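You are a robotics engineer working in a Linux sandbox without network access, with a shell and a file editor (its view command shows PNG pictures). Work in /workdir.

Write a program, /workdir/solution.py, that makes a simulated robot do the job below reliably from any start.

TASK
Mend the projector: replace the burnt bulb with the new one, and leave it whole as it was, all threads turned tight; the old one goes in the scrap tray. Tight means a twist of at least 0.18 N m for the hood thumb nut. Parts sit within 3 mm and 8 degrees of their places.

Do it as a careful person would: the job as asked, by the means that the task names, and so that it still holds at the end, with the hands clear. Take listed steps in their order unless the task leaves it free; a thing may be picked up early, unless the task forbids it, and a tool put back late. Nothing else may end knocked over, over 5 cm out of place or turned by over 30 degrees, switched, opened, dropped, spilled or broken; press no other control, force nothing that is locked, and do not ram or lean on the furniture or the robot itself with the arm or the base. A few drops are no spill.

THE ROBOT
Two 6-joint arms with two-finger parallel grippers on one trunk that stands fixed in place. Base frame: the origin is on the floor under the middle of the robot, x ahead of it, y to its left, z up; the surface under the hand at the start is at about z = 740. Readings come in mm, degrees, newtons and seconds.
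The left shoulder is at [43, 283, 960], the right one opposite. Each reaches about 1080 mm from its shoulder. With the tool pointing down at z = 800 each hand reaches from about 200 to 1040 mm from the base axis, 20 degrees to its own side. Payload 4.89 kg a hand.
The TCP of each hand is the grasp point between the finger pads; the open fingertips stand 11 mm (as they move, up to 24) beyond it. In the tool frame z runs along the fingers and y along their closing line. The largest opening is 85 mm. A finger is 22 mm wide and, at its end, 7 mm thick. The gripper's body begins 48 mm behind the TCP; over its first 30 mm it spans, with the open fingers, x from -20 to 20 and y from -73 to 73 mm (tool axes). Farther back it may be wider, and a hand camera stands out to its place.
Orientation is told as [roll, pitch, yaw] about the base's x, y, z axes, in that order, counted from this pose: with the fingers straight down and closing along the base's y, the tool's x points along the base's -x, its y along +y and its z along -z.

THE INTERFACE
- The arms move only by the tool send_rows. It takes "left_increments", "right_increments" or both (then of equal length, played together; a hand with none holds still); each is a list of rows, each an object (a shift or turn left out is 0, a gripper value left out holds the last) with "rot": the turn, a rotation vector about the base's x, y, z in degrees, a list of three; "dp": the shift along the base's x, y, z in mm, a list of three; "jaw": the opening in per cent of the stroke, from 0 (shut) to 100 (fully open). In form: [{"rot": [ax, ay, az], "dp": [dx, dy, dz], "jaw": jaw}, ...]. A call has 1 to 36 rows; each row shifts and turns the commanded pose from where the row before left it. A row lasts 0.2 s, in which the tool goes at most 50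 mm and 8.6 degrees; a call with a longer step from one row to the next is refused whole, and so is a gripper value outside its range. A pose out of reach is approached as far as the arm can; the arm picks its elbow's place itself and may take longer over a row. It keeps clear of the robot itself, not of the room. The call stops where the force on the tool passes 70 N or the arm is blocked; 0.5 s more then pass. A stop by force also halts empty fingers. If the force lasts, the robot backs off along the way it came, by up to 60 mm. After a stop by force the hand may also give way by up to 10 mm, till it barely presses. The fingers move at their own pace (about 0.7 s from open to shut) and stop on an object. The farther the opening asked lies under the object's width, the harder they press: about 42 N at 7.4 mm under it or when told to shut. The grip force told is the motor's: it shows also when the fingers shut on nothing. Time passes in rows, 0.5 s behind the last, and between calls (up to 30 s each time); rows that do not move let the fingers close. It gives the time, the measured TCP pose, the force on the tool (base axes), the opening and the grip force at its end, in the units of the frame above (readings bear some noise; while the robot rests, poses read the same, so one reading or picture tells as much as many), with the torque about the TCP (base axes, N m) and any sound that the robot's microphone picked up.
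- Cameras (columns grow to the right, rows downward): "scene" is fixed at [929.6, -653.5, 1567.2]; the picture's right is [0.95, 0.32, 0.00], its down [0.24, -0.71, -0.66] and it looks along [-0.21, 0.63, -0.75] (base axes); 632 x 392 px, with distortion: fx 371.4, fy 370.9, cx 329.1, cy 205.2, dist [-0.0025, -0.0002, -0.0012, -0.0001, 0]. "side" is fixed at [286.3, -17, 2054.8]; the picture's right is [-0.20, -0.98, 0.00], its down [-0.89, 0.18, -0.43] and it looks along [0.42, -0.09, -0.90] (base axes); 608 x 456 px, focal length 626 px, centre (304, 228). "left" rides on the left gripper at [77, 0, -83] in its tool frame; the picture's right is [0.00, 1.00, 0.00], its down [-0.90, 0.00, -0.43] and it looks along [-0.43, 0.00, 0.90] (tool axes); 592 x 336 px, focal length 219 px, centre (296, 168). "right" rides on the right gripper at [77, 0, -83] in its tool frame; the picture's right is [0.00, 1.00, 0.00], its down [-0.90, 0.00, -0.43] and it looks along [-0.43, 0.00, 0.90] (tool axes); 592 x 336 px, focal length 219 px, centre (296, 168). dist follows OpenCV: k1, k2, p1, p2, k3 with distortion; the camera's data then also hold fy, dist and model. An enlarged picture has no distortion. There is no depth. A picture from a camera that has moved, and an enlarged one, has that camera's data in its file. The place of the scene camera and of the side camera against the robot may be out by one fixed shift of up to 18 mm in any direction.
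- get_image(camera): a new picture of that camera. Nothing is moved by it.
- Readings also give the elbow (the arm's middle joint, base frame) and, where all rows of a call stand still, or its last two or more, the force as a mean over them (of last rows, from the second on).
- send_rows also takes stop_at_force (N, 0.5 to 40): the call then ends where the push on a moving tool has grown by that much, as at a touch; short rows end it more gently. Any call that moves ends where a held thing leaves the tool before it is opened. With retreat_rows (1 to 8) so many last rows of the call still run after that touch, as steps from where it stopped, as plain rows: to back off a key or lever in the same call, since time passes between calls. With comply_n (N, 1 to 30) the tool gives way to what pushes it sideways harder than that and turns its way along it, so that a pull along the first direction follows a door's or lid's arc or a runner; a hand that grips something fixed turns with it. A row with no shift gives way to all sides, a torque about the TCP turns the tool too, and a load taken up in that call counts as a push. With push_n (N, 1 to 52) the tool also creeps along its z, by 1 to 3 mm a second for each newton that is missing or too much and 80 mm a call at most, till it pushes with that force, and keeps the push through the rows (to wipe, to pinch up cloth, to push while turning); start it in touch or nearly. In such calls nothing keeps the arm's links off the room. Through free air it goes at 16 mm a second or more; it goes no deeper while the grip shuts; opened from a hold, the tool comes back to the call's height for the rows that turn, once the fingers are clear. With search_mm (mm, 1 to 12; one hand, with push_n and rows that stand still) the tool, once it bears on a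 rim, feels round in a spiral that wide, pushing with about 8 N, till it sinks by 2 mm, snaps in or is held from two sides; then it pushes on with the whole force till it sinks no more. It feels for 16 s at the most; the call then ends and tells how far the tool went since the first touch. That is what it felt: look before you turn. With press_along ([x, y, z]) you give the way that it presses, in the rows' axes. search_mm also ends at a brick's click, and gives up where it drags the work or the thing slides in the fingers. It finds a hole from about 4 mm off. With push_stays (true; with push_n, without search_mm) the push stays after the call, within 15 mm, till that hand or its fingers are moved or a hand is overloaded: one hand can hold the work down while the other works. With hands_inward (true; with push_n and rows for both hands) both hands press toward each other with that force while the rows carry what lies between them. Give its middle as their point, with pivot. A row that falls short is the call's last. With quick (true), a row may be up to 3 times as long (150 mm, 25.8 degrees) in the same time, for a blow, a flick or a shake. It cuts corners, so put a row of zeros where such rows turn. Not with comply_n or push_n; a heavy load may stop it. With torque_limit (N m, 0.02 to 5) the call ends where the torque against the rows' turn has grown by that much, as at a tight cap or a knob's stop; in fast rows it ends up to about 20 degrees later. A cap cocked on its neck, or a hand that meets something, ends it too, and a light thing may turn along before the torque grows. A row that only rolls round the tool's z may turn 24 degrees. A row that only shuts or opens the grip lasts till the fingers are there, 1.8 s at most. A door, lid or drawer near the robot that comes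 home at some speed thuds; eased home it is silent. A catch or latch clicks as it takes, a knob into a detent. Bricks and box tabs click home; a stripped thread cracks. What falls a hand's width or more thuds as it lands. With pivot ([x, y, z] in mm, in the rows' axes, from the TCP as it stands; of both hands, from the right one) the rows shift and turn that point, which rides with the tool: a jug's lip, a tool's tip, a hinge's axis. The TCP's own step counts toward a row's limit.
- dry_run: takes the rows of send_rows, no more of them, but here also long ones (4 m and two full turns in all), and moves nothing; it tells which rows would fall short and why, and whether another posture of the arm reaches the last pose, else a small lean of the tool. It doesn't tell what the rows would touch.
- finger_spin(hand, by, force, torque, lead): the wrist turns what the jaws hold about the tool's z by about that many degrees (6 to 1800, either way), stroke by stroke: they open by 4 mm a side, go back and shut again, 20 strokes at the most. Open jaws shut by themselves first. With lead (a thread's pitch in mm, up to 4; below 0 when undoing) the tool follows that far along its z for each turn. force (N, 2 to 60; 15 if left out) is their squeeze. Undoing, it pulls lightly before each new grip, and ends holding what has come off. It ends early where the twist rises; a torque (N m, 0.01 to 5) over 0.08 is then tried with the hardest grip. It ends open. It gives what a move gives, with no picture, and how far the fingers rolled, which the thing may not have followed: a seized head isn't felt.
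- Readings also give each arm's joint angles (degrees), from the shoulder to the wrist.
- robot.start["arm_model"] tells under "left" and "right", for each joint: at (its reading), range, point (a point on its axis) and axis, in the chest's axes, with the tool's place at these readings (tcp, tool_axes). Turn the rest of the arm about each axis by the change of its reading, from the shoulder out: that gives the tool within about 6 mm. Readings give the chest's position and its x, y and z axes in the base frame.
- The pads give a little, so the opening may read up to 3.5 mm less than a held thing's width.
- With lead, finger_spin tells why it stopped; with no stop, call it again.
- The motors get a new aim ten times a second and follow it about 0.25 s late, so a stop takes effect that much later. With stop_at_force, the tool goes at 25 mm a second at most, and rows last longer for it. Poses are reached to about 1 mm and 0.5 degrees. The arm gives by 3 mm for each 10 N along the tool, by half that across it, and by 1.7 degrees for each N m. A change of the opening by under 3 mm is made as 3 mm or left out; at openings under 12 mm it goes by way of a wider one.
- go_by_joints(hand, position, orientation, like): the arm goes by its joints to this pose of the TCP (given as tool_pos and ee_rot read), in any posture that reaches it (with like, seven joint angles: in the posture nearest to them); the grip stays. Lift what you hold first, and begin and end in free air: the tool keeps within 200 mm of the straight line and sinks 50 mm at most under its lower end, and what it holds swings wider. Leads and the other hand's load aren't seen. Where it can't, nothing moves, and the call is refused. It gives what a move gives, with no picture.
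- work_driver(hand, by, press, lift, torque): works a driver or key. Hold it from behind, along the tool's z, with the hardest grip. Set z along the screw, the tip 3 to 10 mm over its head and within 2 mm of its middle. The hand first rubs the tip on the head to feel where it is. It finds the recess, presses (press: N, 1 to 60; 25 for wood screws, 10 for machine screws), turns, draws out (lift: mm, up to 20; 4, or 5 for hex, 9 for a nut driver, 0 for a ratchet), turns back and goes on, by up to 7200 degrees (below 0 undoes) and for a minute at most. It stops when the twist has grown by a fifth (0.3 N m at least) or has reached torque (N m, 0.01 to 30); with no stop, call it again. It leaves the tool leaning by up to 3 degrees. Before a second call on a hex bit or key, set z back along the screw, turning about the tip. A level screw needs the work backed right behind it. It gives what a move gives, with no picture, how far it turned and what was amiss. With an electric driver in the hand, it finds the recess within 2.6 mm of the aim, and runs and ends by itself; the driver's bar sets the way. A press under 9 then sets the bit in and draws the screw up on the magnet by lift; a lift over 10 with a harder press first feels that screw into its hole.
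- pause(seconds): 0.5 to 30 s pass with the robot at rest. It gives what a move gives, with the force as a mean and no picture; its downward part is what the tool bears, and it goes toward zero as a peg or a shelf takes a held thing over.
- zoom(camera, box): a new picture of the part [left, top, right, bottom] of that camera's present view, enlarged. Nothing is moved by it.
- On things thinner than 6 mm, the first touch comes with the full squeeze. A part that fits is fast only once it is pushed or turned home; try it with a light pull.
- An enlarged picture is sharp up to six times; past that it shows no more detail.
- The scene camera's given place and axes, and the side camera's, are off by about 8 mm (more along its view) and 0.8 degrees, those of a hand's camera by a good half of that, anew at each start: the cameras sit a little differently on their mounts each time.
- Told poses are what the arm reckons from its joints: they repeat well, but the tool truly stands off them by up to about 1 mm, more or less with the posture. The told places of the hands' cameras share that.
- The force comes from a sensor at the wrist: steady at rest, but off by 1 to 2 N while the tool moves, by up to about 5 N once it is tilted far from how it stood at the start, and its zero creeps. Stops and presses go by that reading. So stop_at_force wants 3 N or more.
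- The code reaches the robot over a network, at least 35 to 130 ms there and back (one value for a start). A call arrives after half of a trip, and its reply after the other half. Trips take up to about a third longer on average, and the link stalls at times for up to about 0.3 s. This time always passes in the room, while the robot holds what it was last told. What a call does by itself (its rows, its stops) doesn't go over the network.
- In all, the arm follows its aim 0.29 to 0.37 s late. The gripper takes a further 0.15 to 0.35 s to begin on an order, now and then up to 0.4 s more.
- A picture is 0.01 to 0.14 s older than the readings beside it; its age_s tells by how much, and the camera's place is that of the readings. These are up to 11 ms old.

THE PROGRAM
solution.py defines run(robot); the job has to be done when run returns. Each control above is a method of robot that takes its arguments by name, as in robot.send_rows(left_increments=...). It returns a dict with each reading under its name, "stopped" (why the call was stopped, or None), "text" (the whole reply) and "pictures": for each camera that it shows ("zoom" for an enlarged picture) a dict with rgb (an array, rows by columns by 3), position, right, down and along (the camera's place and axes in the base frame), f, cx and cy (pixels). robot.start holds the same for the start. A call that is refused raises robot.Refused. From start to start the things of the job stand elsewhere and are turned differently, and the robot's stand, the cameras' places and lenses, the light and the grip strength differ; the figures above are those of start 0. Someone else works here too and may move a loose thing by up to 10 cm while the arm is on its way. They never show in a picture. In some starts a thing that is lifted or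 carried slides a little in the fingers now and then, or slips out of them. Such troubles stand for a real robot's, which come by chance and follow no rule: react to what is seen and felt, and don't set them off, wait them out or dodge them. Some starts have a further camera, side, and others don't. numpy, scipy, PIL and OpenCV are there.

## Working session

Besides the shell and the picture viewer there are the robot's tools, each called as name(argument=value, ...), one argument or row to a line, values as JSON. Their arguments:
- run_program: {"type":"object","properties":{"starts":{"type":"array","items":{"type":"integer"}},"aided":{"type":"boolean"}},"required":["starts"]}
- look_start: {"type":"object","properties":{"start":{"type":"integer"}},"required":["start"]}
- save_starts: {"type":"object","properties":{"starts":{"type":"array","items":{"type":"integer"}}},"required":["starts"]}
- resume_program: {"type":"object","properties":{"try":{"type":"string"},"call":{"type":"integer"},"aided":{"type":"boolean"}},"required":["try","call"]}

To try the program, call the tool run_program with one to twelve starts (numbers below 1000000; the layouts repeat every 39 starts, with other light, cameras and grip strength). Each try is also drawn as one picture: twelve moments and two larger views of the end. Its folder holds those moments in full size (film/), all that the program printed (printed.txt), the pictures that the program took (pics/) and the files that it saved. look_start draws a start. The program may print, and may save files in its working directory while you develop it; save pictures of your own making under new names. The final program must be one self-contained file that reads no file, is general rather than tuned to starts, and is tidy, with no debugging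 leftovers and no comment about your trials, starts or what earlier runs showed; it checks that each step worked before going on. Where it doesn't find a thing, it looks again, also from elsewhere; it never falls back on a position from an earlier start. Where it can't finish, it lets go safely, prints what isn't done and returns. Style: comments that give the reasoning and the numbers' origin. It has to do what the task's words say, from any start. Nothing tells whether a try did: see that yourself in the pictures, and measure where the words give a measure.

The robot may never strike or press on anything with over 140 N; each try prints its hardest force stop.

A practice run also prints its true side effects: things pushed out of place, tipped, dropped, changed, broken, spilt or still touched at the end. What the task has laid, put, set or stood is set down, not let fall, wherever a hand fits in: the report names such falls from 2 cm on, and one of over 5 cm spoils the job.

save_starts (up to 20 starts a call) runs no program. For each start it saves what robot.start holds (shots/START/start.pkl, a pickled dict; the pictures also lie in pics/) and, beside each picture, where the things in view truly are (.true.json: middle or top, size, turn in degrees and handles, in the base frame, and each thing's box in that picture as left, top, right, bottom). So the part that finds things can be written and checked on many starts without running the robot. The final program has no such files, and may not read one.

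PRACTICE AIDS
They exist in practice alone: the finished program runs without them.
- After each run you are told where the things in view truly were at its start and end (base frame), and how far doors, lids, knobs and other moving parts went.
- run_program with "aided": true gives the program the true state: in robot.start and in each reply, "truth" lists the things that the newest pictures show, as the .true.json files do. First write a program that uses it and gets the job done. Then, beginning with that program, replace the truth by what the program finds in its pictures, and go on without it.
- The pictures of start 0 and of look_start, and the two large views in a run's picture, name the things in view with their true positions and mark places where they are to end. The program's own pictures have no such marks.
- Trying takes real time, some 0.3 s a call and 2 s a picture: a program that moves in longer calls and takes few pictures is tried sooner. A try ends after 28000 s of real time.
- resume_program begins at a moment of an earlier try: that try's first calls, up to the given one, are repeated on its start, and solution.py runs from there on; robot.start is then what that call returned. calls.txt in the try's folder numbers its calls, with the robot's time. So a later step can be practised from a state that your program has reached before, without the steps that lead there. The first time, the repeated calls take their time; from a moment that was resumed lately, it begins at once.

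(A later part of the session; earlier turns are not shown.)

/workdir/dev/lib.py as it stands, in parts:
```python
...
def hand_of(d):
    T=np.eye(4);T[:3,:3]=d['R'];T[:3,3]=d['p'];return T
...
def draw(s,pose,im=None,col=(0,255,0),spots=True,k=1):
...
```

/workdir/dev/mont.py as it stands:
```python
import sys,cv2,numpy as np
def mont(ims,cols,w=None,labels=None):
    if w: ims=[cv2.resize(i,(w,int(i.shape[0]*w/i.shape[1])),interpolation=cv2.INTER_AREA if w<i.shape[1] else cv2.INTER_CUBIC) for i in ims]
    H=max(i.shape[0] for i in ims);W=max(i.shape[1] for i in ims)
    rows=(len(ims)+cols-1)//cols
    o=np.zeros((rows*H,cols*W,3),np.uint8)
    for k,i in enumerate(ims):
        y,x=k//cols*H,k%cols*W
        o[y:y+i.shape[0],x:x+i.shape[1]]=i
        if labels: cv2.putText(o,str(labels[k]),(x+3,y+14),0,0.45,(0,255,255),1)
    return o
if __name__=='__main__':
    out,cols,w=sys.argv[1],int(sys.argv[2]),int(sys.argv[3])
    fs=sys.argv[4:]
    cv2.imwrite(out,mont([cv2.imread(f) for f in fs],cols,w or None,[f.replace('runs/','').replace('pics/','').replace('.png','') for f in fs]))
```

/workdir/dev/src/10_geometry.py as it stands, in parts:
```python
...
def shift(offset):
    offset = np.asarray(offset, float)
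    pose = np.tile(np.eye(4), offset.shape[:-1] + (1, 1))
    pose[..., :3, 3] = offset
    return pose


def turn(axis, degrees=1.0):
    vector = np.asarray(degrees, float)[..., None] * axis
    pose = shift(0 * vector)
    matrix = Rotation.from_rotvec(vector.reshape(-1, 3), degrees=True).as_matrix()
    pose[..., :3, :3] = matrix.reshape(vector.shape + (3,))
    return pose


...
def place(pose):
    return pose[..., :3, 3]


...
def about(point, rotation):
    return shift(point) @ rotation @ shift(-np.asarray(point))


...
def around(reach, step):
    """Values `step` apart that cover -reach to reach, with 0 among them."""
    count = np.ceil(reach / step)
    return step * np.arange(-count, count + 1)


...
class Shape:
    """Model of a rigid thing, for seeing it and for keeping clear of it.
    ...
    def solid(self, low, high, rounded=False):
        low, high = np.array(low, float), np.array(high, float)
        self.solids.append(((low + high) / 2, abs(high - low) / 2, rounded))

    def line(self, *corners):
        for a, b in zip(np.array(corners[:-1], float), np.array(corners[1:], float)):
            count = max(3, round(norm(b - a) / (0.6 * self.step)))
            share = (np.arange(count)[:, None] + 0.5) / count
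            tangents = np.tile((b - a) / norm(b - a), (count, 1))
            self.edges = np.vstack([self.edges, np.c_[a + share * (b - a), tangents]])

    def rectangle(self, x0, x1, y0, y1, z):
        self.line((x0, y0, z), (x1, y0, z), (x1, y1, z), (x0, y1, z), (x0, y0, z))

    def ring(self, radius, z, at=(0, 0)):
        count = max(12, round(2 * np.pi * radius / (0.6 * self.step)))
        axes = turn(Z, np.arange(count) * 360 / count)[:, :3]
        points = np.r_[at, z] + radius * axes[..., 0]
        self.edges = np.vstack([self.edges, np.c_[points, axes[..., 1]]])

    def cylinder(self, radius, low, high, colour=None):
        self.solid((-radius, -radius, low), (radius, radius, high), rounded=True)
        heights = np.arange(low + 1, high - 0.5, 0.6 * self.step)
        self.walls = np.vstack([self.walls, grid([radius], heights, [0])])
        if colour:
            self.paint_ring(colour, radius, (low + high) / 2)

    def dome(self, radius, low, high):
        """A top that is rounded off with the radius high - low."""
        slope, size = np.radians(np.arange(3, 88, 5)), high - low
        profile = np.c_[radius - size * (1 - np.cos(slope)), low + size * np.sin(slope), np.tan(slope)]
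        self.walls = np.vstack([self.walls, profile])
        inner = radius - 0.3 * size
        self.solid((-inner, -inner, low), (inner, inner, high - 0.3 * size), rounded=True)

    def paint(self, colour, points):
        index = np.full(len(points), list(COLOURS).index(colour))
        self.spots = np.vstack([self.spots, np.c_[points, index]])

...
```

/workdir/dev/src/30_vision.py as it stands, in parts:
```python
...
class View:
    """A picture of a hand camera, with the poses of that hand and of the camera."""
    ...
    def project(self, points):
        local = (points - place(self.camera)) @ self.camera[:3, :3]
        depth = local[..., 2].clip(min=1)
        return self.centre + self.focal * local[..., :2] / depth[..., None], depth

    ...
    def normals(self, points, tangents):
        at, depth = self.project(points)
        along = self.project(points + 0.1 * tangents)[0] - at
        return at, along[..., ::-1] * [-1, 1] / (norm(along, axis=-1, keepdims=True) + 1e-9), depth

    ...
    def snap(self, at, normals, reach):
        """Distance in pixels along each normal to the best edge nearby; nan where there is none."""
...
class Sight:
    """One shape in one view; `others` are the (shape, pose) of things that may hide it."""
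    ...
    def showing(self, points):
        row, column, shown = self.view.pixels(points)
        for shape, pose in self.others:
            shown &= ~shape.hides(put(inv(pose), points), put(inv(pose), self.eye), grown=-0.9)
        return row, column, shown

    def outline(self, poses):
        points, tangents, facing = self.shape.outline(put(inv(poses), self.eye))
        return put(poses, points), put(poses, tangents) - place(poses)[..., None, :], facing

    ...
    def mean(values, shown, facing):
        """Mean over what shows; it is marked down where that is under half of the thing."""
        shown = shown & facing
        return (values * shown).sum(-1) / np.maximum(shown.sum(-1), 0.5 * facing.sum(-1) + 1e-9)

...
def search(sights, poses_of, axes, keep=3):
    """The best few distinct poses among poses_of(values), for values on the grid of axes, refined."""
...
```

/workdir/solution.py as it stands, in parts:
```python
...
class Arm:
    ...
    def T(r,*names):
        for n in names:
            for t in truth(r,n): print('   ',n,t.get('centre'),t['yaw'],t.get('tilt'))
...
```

View /workdir/tmp/a.png

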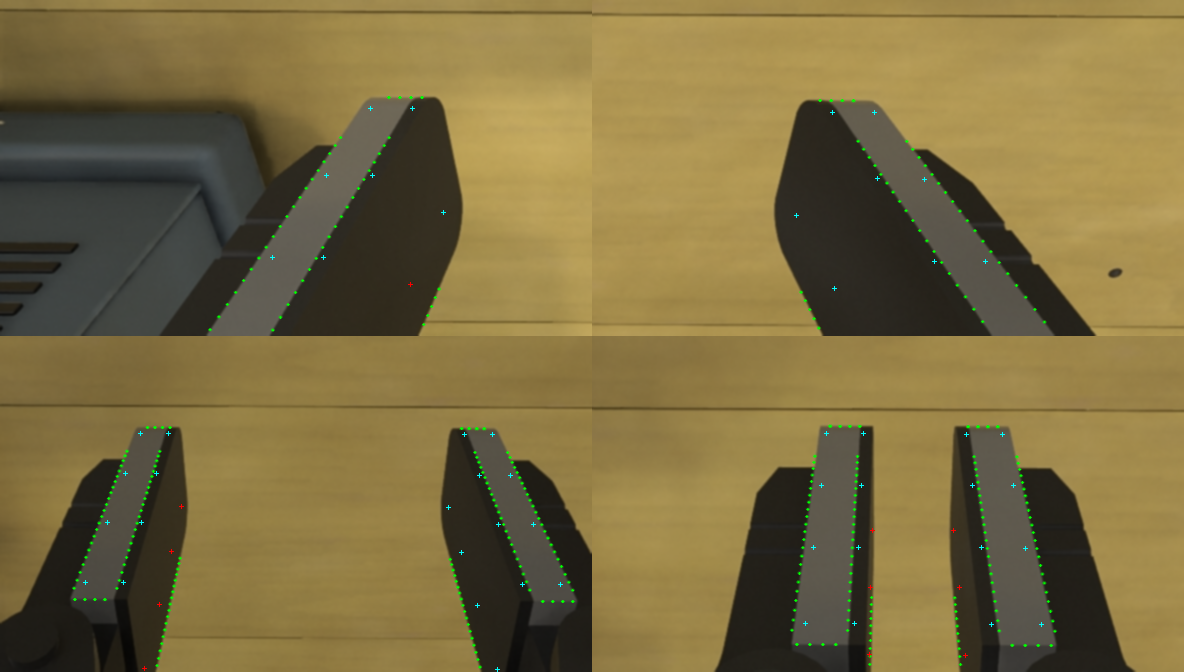

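```bash
cd /workdir && cat > tmp/dims.py <<'E'
exec(open('dev/lib.py').read())
M=pickle.load(open('tmp/mounts.pkl','rb'))
def load(starts=(2,3,6,8,12,15,18)):
    out=[]
    for s in starts:
        f=f'runs/009_start{s}/data.pkl'
        for d in pickle.load(open(f,'rb')):
            if d['tag']=='finger': continue
            d['s']=s; d['m']=M[f,d['cam']]; out.append(d)
    return out
def view(d): return View(d['c'],hand_of(d),d['m'],d['gap'],np.ones(3))
def tr(d,name,near=None):
    L=[t for t in d['truth'] or [] if t['name']==name and 'centre' in t]
    return min(L,key=lambda t:norm(np.array(t['centre'])-d['p'])) if L else None
def nut(r=12.9,z0=6,z1=17.2,rc=12.2,rh=3.7):
    s=Shape(3); s.cylinder(r,z0,z1); s.ring(r,z1); s.ring(r,z0); s.ring(rc,18); s.ring(rh,18); s.paint('any',[[0,0,18]]); return s
def chim(r=21,rl=22,z0=76,z1=79.5,zb=0.):
    s=Shape(5); s.cylinder(r,0,z0); s.cylinder(rl,z0,z1); s.ring(rl,z0); s.ring(rl,z1); s.ring(r,zb); s.paint('any',[[0,0,81]]); return s
def socket(r=18,ri=9,z=12,zb=0.):
    s=Shape(4); s.cylinder(r,0,z); s.ring(r,z); s.ring(ri,z); s.ring(r,zb); s.paint('any',[[0,0,z]]); return s
def bulb(rs=8.5,zs=2.,z0=12,rc=12.5,z1=22,rg=12.3,z2=57,zd=58,top=68):
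    s=Shape(4); s.cylinder(rs,zs,z0); s.ring(rs-1,zs-1.5); s.cylinder(rc,z0,z1); s.ring(rc,z0); s.ring(rc,z1); s.cylinder(rg,z1,zd); s.ring(rg,z2); s.dome(rg,zd,top); s.paint('any',[[0,0,70],[20,0,30],[-20,0,30]]); return s
def stud(r=3,rt=2,z=139.):
    s=Shape(1.5); s.cylinder(r,128,z-1.5); s.ring(rt,z); s.paint('any',[[0,0,140]]); return s
def hood(a=47,b=78,z=94,rh=4,c=18,zc=113,zb=0.,hx=24,hy=54):
    s=Shape(8); s.solid((-a,-b,0),(a,b,z)); s.solid((-c,-c,z),(c,c,zc)); s.rectangle(-a,a,-b,b,z); s.rectangle(-c,c,-c,c,zc)
    for k in(1,-1):
        s.ring(rh,z,(k*hx,k*hy)); s.line((k*a,b,z),(k*a,b,zb),(k*a,-b,zb),(k*a,-b,z))
    s.paint('any',[[0,0,120]]); return s
def at(t,z): return shift([*t['centre'][:2],z])
def items(D):
    for d in D:
        g=d['tag']; b=tr(d,'projector body'); B=b and np.array(b['centre'][:2])+[0,62]
        if g=='nut_table' and (t:=tr(d,'hood thumb nut')) and t['tilt']==0: yield d,nut,at(t,740)
        if g=='chim_on': yield d,chim,shift([*B,772])
        if g=='chim_table' and (t:=tr(d,'lamp chimney')): yield d,chim,at(t,740)
        if g=='socket': yield d,socket,shift([*B,772])
        if g=='burnt_on': yield d,bulb,shift([*B,772])
        if g in('stud0','stud_hood') and b: yield d,stud,shift([*(B-[24,54]),740])
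        if g=='stud1' and b: yield d,stud,shift([*(B+[24,54]),740])
        if g in('hood_on','hood_table') and (t:=tr(d,'lamp hood')) and t['tilt']==0: yield d,hood,at(t,773 if g=='hood_on' else 740)@turn(Z,t['yaw']+90)
        if g=='bulb':
            t=tr(d,'new bulb'); s=Sight(view(d),bulb())
            yield d,bulb,search([s],lambda v:shift(v*[1,1,0]+[*t['centre'][:2],752.5])@turn(Z,v[:,2])@turn(Y,90)@shift(-34*Z),(around(2,2),around(2,2),np.arange(0,360,6)))[0]
if __name__=='__main__':
    ims=[draw(Sight(view(d),f()),p) for d,f,p in items(load([2]))]
    cv2.imwrite('tmp/a.png',mont(ims,3))
E
python3 tmp/dims.py
```

```text
(no output)
```

View /workdir/tmp/a.png

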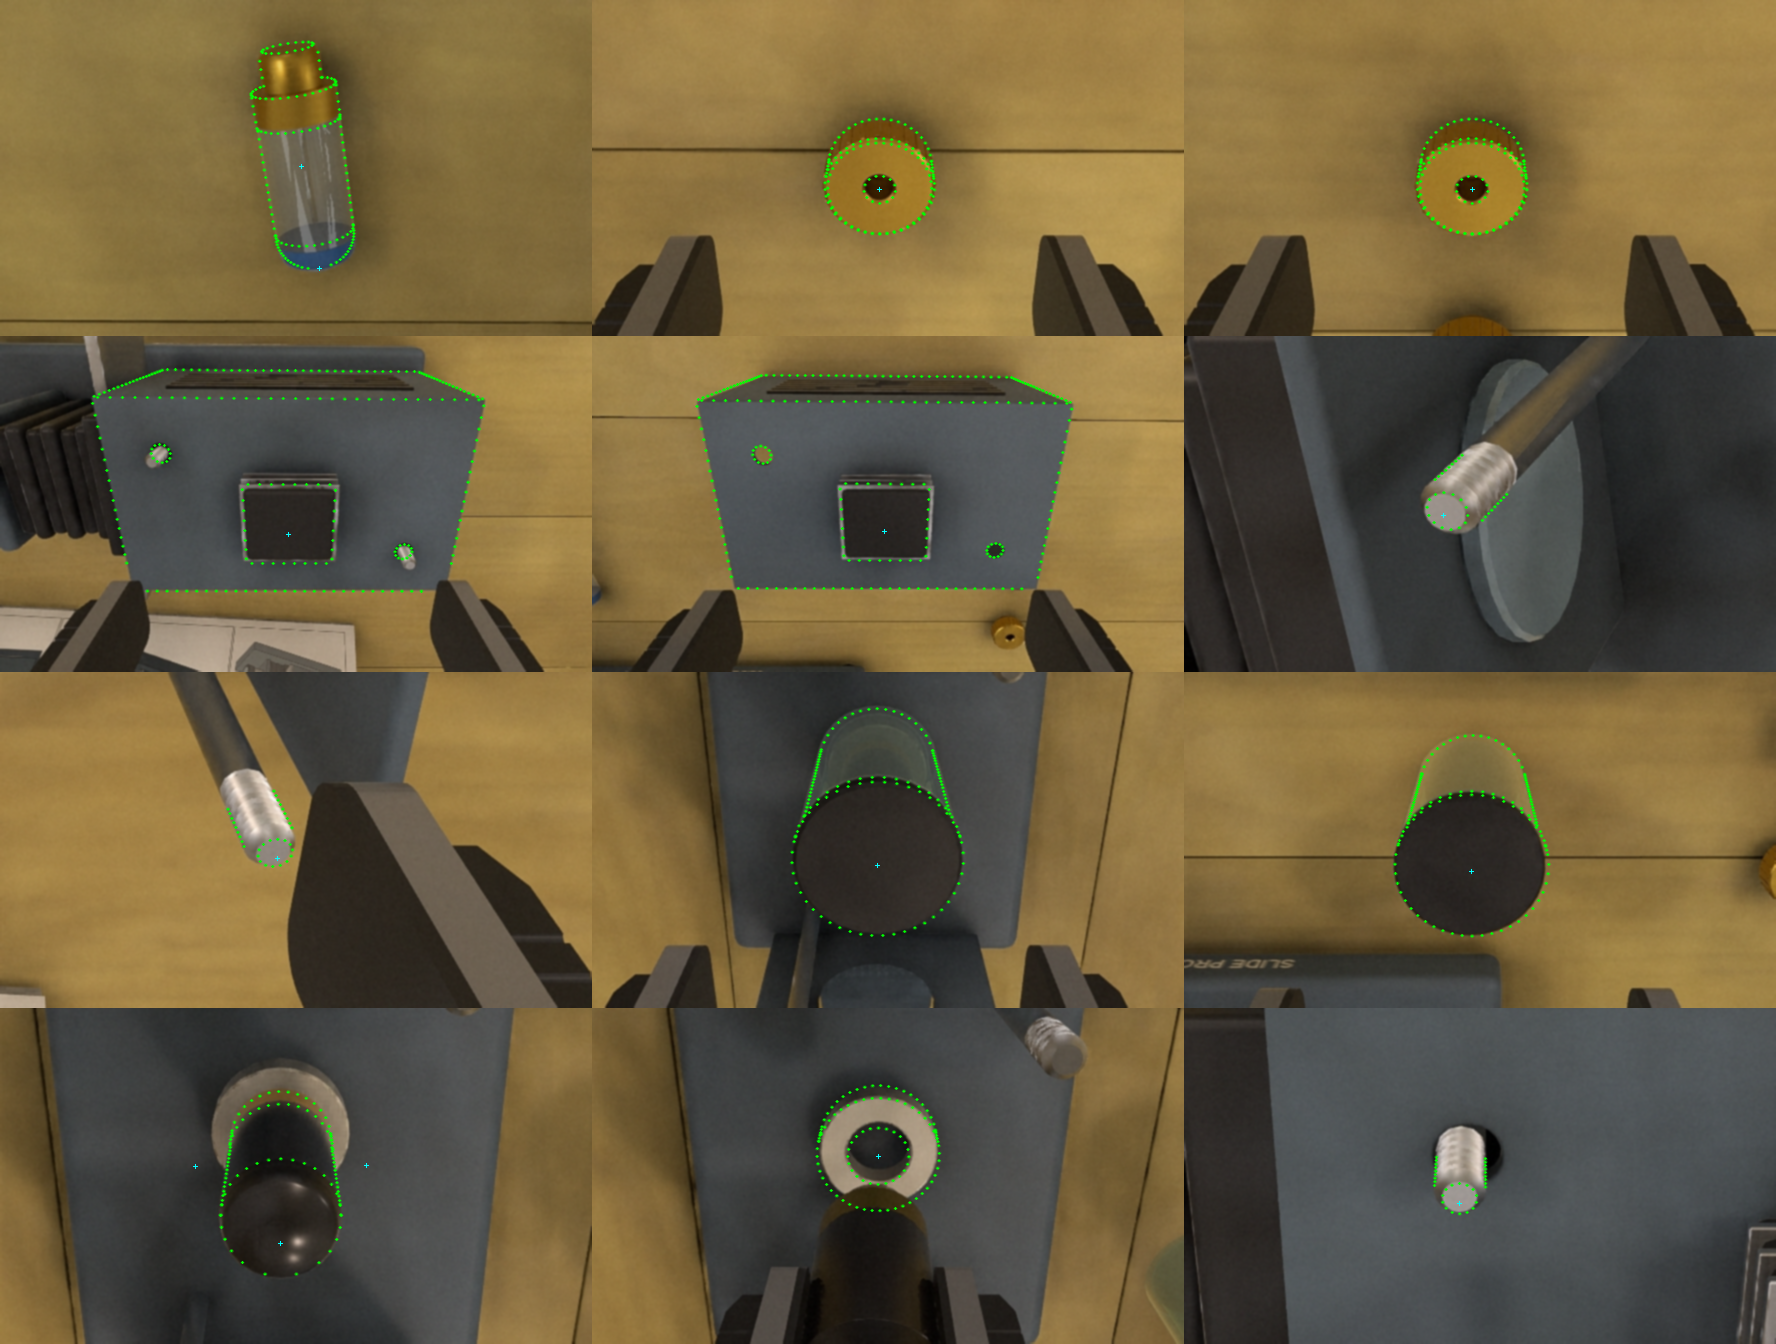

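```bash
cd /workdir && cat > tmp/dims2.py <<'E'
__name__='x'
exec(open('tmp/dims.py').read())
import inspect
def fitdims(f,I,lee=(.5,.5,.4,.01,.01,.3),reaches=(1.5,1,.6,.4,.3,.2,.2,.2)):
    sig=inspect.signature(f).parameters; x0=np.array([p.default for p in sig.values()],float); x=x0+1e-3
    V=[view(d) for d,_ in I]; P0=[p for _,p in I]; n=len(x); ch=np.zeros((len(I),6))
    for reach in reaches:
        H=np.diag(np.r_[np.full(n,1/2**2),np.tile(np.array(lee)**-2.,len(I))]); g=H@np.r_[x-x0,ch.ravel()]
        shapes=[f(*x)]+[f(*(x+1e-4*e)) for e in np.eye(n)]; R=[]
        for k,(v,p0) in enumerate(zip(V,P0)):
            mv=lambda c:shift(c[:3])@about(place(p0),turn(c[3:]))@p0
            p=mv(ch[k]); s=Sight(v,shapes[0]); P,T,fa=s.outline(p); a,nn,dep=v.normals(P,T)
            off=v.snap(a,nn,max(2,reach*v.focal/np.median(dep))); ok=fa&s.showing(P)[2]&np.isfinite(off)
            J=np.zeros((ok.sum(),len(g)))
            for j in range(n): J[:,j]=((v.project(Sight(v,shapes[j+1]).outline(p)[0])[0]-a)*nn).sum(1)[ok]/1e-4
            for j in range(6): J[:,n+6*k+j]=((v.project(s.outline(mv(ch[k]+1e-4*np.eye(6)[j]))[0])[0]-a)*nn).sum(1)[ok]/1e-4
            r=-off[ok]; w=1/(1+(r/max(.7,reach*2))**2)/4; H+=J.T@(J*w[:,None]); g+=J.T@(w*r); R+=list(r)
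        dx=np.linalg.solve(H,g); x-=dx[:n]; ch-=dx[n:].reshape(-1,6)
    print(f.__name__,len(I),' '.join(f'{k}={v:.2f}' for k,v in zip(sig,x)),'med',round(np.median(np.abs(R)),2),'pose mean',ch.mean(0),'sd',ch.std(0))
    return x,[shift(c[:3])@about(place(p),turn(c[3:]))@p for c,p in zip(ch,P0)]
if sys.argv[0].endswith('dims2.py'):
  A=list(items(load()))
  for f in (nut,chim,socket,stud,hood):
    fitdims(f,[(d,p) for d,g,p in A if g is f])
  fitdims(bulb,[(d,p) for d,g,p in A if d['tag']=='burnt_on'])
  I=[(d,p) for d,g,p in A if d['tag']=='bulb']
  x,P=fitdims(bulb,I,(1,1,.4,.3,.3,2))
  ims=[]
  for (d,_),p in zip(I,P):
    v=view(d); u=(v.project(put(p,34*Z[None]))[0][0]*2).astype(int)
    ims.append(draw(Sight(v,bulb(*x)),p,k=2,spots=False)[max(0,u[1]-250):u[1]+250,max(0,u[0]-220):u[0]+220])
  cv2.imwrite('tmp/a.png',mont(ims,4))
E
python3 tmp/dims2.py
```

```text
nut 14 r=12.88 z0=8.30 z1=17.94 rc=12.84 rh=3.38 med 0.51 pose mean [-0.45  0.03 -0.16 -0.   -0.    0.  ] sd [0.28 0.21 0.13 0.   0.   0.  ]
chim 14 r=21.69 rl=21.75 z0=75.31 z1=78.87 zb=-1.43 med 0.32 pose mean [ 0.08 -0.08 -0.01 -0.   -0.   -0.  ] sd [0.26 0.25 0.15 0.   0.   0.  ]
socket 7 r=17.54 ri=9.49 z=9.20 zb=0.35 med 0.23 pose mean [-0.03 -0.06 -0.01 -0.   -0.    0.  ] sd [0.17 0.26 0.07 0.   0.   0.  ]
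stud 21 r=3.02 rt=2.01 z=139.29 med 0.19 pose mean [-0.01 -0.08  0.    0.    0.   -0.  ] sd [0.23 0.19 0.1  0.   0.   0.  ]
hood 14 a=46.95 b=78.20 z=93.60 rh=3.90 c=17.83 zc=112.48 zb=-3.36 hx=24.42 hy=53.78 med 0.17 pose mean [-0.09 -0.08 -0.01 -0.   -0.   -0.  ] sd [0.42 0.23 0.18 0.   0.   0.09]
bulb 7 rs=8.50 zs=2.00 z0=10.15 rc=12.53 z1=20.00 rg=12.44 z2=57.60 zd=58.10 top=68.82 med 0.35 pose mean [ 0.07 -0.07 -0.01  0.    0.   -0.  ] sd [0.23 0.25 0.06 0.   0.   0.  ]
bulb 7 rs=8.58 zs=2.64 z0=11.58 rc=12.19 z1=21.08 rg=12.60 z2=56.92 zd=59.08 top=68.78 med 0.23 pose mean [-0.03 -0.01 -0.   -0.01  0.02  0.03] sd [0.13 0.15 0.08 0.02 0.04 0.29]
```

View /workdir/tmp/a.png

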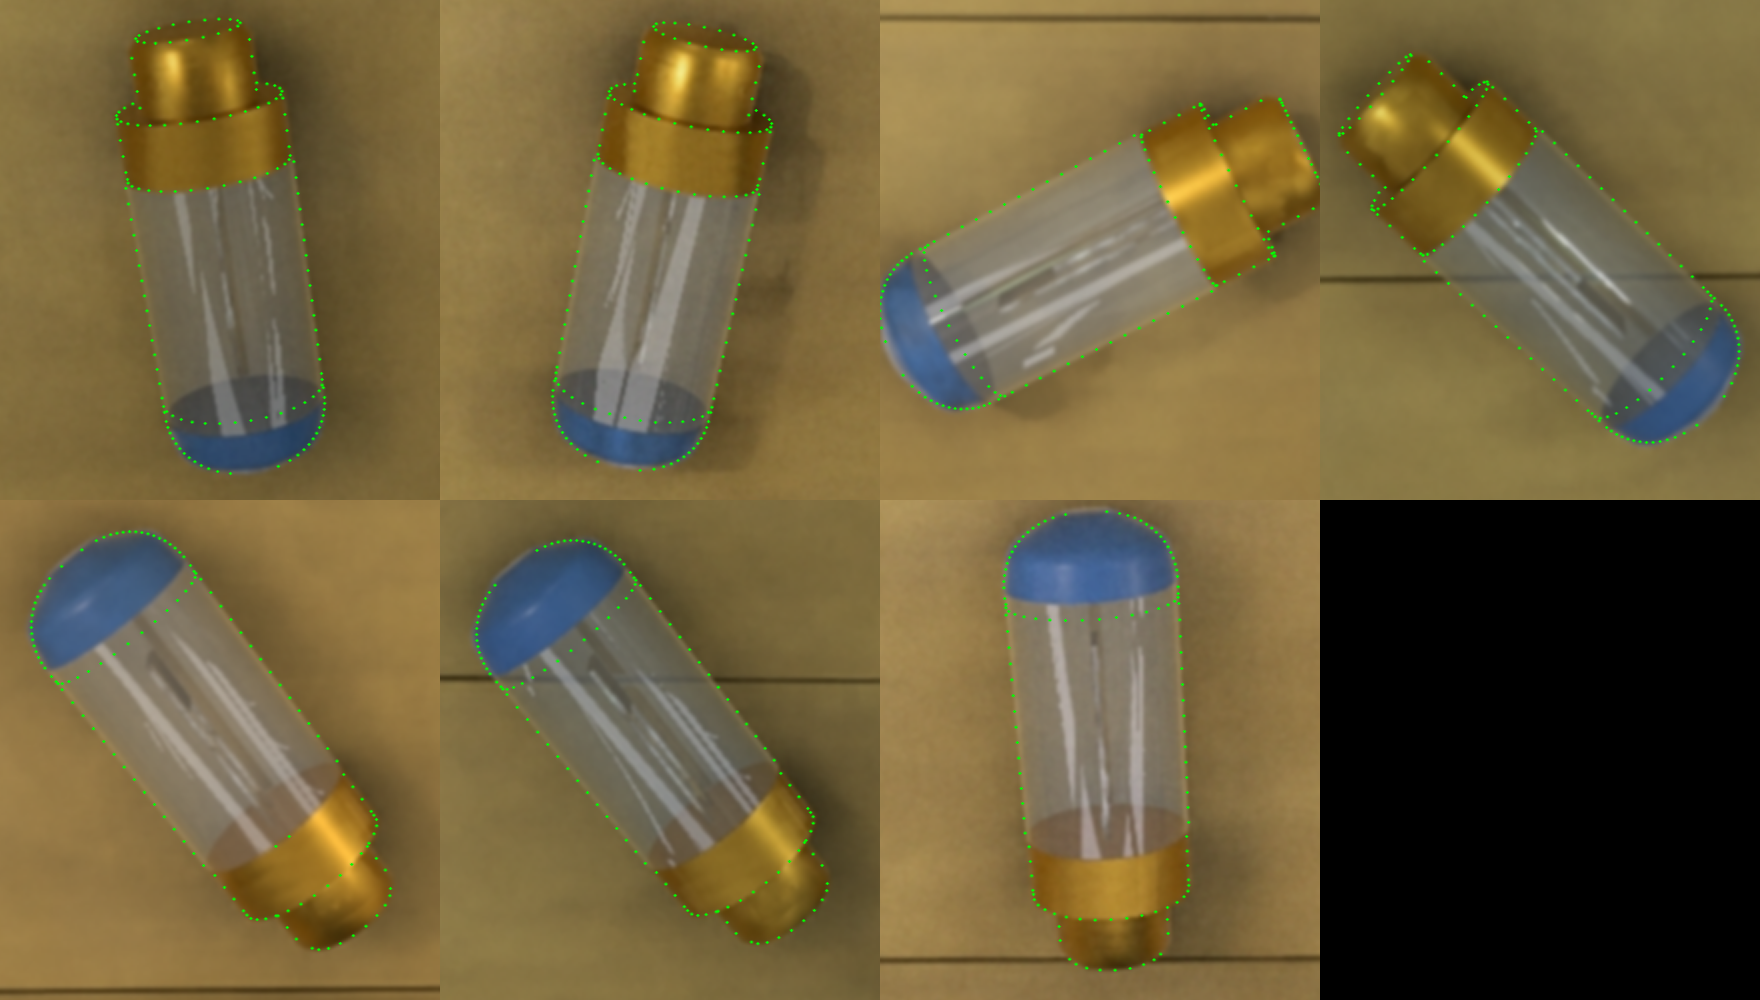

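```bash
cd /workdir && cat > tmp/dims3.py <<'E'
exec(open('tmp/dims2.py').read())
def load8():
    out=[]
    for s in (0,1,6,8,16):
        f=f'runs/008_start{s}/data.pkl'
        for d in pickle.load(open(f,'rb')):
            if d['tag']=='finger': continue
            d['s']=s; d['m']=M[f,d['cam']]; out.append(d)
    return out
def nut(r=12.9,z0=8,z1=17.3,rh=3.4,zh=17.7):
    s=Shape(3); s.cylinder(r,z0,z1); s.ring(r,z1); s.ring(r,z0); s.ring(rh,zh); s.paint('any',[[0,0,18]]); return s
def boxy(s,lo,hi):
    s.solid(lo,hi); s.rectangle(lo[0],hi[0],lo[1],hi[1],hi[2]); s.rectangle(lo[0],hi[0],lo[1],hi[1],lo[2])
    for x in(lo[0],hi[0]):
        for y in(lo[1],hi[1]): s.line((x,y,lo[2]),(x,y,hi[2]))
def body():
    s=Shape(8); boxy(s,(-56,-182,4),(56,83,32)); boxy(s,(-43,74,32),(43,78,124)); boxy(s,(-43,-78,32),(43,-74,124))
    boxy(s,(-70,-88,55),(70,-82,105)); boxy(s,(-35,-145,45),(35,-90,115)); boxy(s,(-37,-152,32),(37,-147,118)); boxy(s,(-24,-207,56),(24,-152,104))
    s.paint('any',[[0,0,140]]); return s
def tray(a=64.5,b=54.5,z=27.5,ai=62.,bi=52.,zf=4.):
    s=Shape(8); s.rectangle(-a,a,-b,b,z); s.solid((-a,-b,0),(a,b,zf))
    for k in(1,-1): s.solid((k*ai,-b,0),(k*a,b,z)); s.solid((-a,k*bi,0),(a,k*b,z))
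    s.rectangle(-a,a,-b,b,0)
    s.paint('any',[[0,0,140]]); return s
def leaf(w=210.,x0=-96.,x1=40.,z1=265.):
    s=Shape(15); s.line((x0,-w,0),(x0,w,0),(x1,w,z1),(x1,-w,z1),(x0,-w,0)); s.paint('any',[[0,0,140]]); return s
if sys.argv[0].endswith('dims3.py'):
  D=load8(); I=[]
  for d in D:
    if d['tag'][:3]=='nut' and (h:=tr(d,'lamp hood')): I.append((d,shift([*(np.array(h['centre'][:2])+np.array([24,54])*(2*int(d['tag'][3])-1)),867])))
  fitdims(nut,I)
  ims=[]
  D9=load([2,12])
  for d in [d for d in D9 if d['tag']=='full'][:2]+[d for d in D if d['tag']=='survey' and d['s']in(6,16)][2::4]:
    v=view(d); b=tr(d,'projector body'); im=draw(Sight(v,body()),shift([b['centre'][0],b['centre'][1]+62,740]),k=1.6)
    if t:=tr(d,'scrap tray'): draw(Sight(v,tray()),at(t,740)@turn(Z,t['yaw']),im,k=1.6)
    if t:=tr(d,'leaflet'): draw(Sight(v,leaf()),at(t,740)@turn(Z,t['yaw']+90),im,k=1.6)
    c,_=cv2.findContours(cv2.resize(v.covered.astype('u1'),None,fx=1.6,fy=1.6),cv2.RETR_LIST,1); cv2.drawContours(im,c,-1,(255,0,255))
    ims.append(im)
  cv2.imwrite('tmp/a.png',mont(ims,2))
E
python3 tmp/dims3.py
```

```text
nut 60 r=12.99 z0=7.19 z1=16.91 rh=3.32 zh=16.91 med 0.34 pose mean [-0.08  0.1  -0.   -0.   -0.    0.  ] sd [0.31 0.24 0.16 0.   0.   0.  ]
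```

View /workdir/tmp/a.png

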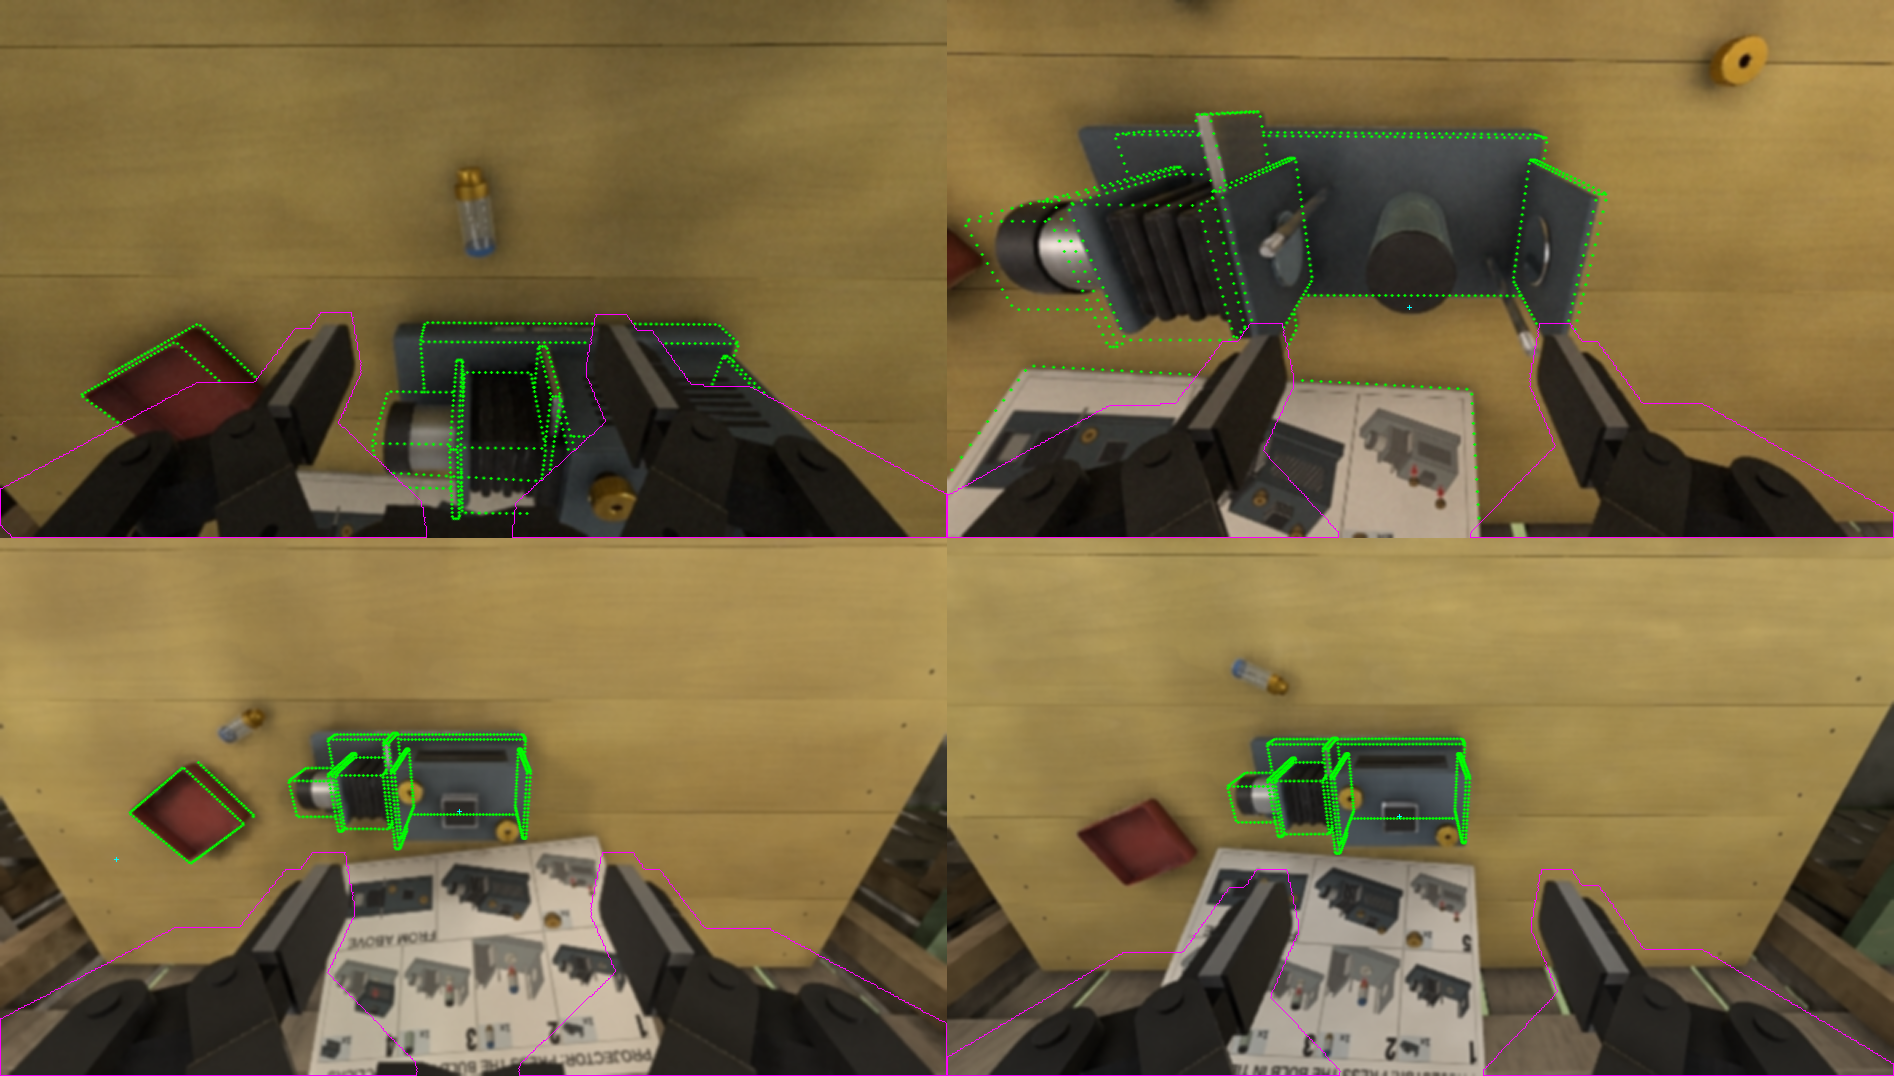

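```bash
cd /workdir && cat > tmp/dims4.py <<'E'
exec(open('tmp/dims3.py').read())
def body(a=58.,y0=-206.,y1=82.,zt=30.,zb=4.,w=42.,zw=123.,yw=77.,yf=-150.,af=36.,zf=112.,ys=-88.,zs=104.,xs=70.):
    s=Shape(6); s.solid((-a,y0,zb),(a,y1,zt))
    for z in(zt,zb):
        for k in(1,-1): s.line((k*a,-195,z),(k*a,72,z))
        for y in(y0,y1): s.line((-48,y,z),(48,y,z))
    for k in(1,-1):
        s.solid((-w,k*(yw-4),30),(w,k*yw,zw)); s.line((-w,k*yw,40),(-w,k*yw,zw),(w,k*yw,zw),(w,k*yw,40))
    s.solid((-af,yf,30),(af,yf+5,zf)); s.line((-af,yf,40),(-af,yf,zf),(af,yf,zf),(af,yf,40))
    s.solid((-35,-145,45),(35,-90,112)); s.solid((-22,-200,56),(22,-150,100))
    s.solid((-xs,ys,55),(xs,ys+6,zs)); s.line((-xs,ys,55),(-xs,ys,zs),(-40,ys,zs))
    s.paint('any',[[0,0,140]]); return s
D=load(); I=[]
for d in D:
    if d['tag'] in('full','chim_on','burnt_on','socket') and d['cam']=='left' and (b:=tr(d,'projector body')): I.append((d,shift([b['centre'][0],b['centre'][1]+62,740])))
x,P=fitdims(body,I,reaches=(3,3,2,1.5,1,1,.5,.5))
ims=[draw(Sight(view(I[k][0]),body(*x)),P[k],k=1.6) for k in (0,9)]
D+=load8()
fitdims(tray,[(d,at(t,740)@turn(Z,t['yaw'])) for d in D if d['tag'] in('full','survey') and (t:=tr(d,'scrap tray'))],(2,2,1,.01,.01,1),(3,3,2,2,1,1))
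I=[(d,at(t,740)@turn(Z,t['yaw']+90)) for d in D if d['tag'] in('full','survey') and (t:=tr(d,'leaflet'))]
x,P=fitdims(leaf,I,(2,2,1,.01,.01,1),(6,5,4,3,2,2,1,1))
cv2.imwrite('tmp/a.png',mont(ims,2))
E
python3 tmp/dims4.py
```

```text
body 28 a=60.07 y0=-207.69 y1=83.01 zt=27.25 zb=11.26 w=40.86 zw=122.80 yw=76.17 yf=-148.93 af=33.67 zf=111.62 ys=-88.01 zs=104.03 xs=68.58 med 0.35 pose mean [ 0.17 -0.07  0.01 -0.   -0.   -0.05] sd [0.55 0.14 0.57 0.   0.   0.08]
tray 26 a=63.85 b=53.13 z=25.76 ai=62.00 bi=52.00 zf=4.00 med 0.41 pose mean [-0.09 -0.23  0.1  -0.    0.    0.09] sd [0.56 0.79 0.33 0.   0.   0.26]
leaf 43 w=212.11 x0=-94.12 x1=48.05 z1=260.61 med 0.1 pose mean [ 0.23 -0.17  0.15  0.    0.   -0.06] sd [0.78 0.81 0.3  0.   0.   0.34]
```

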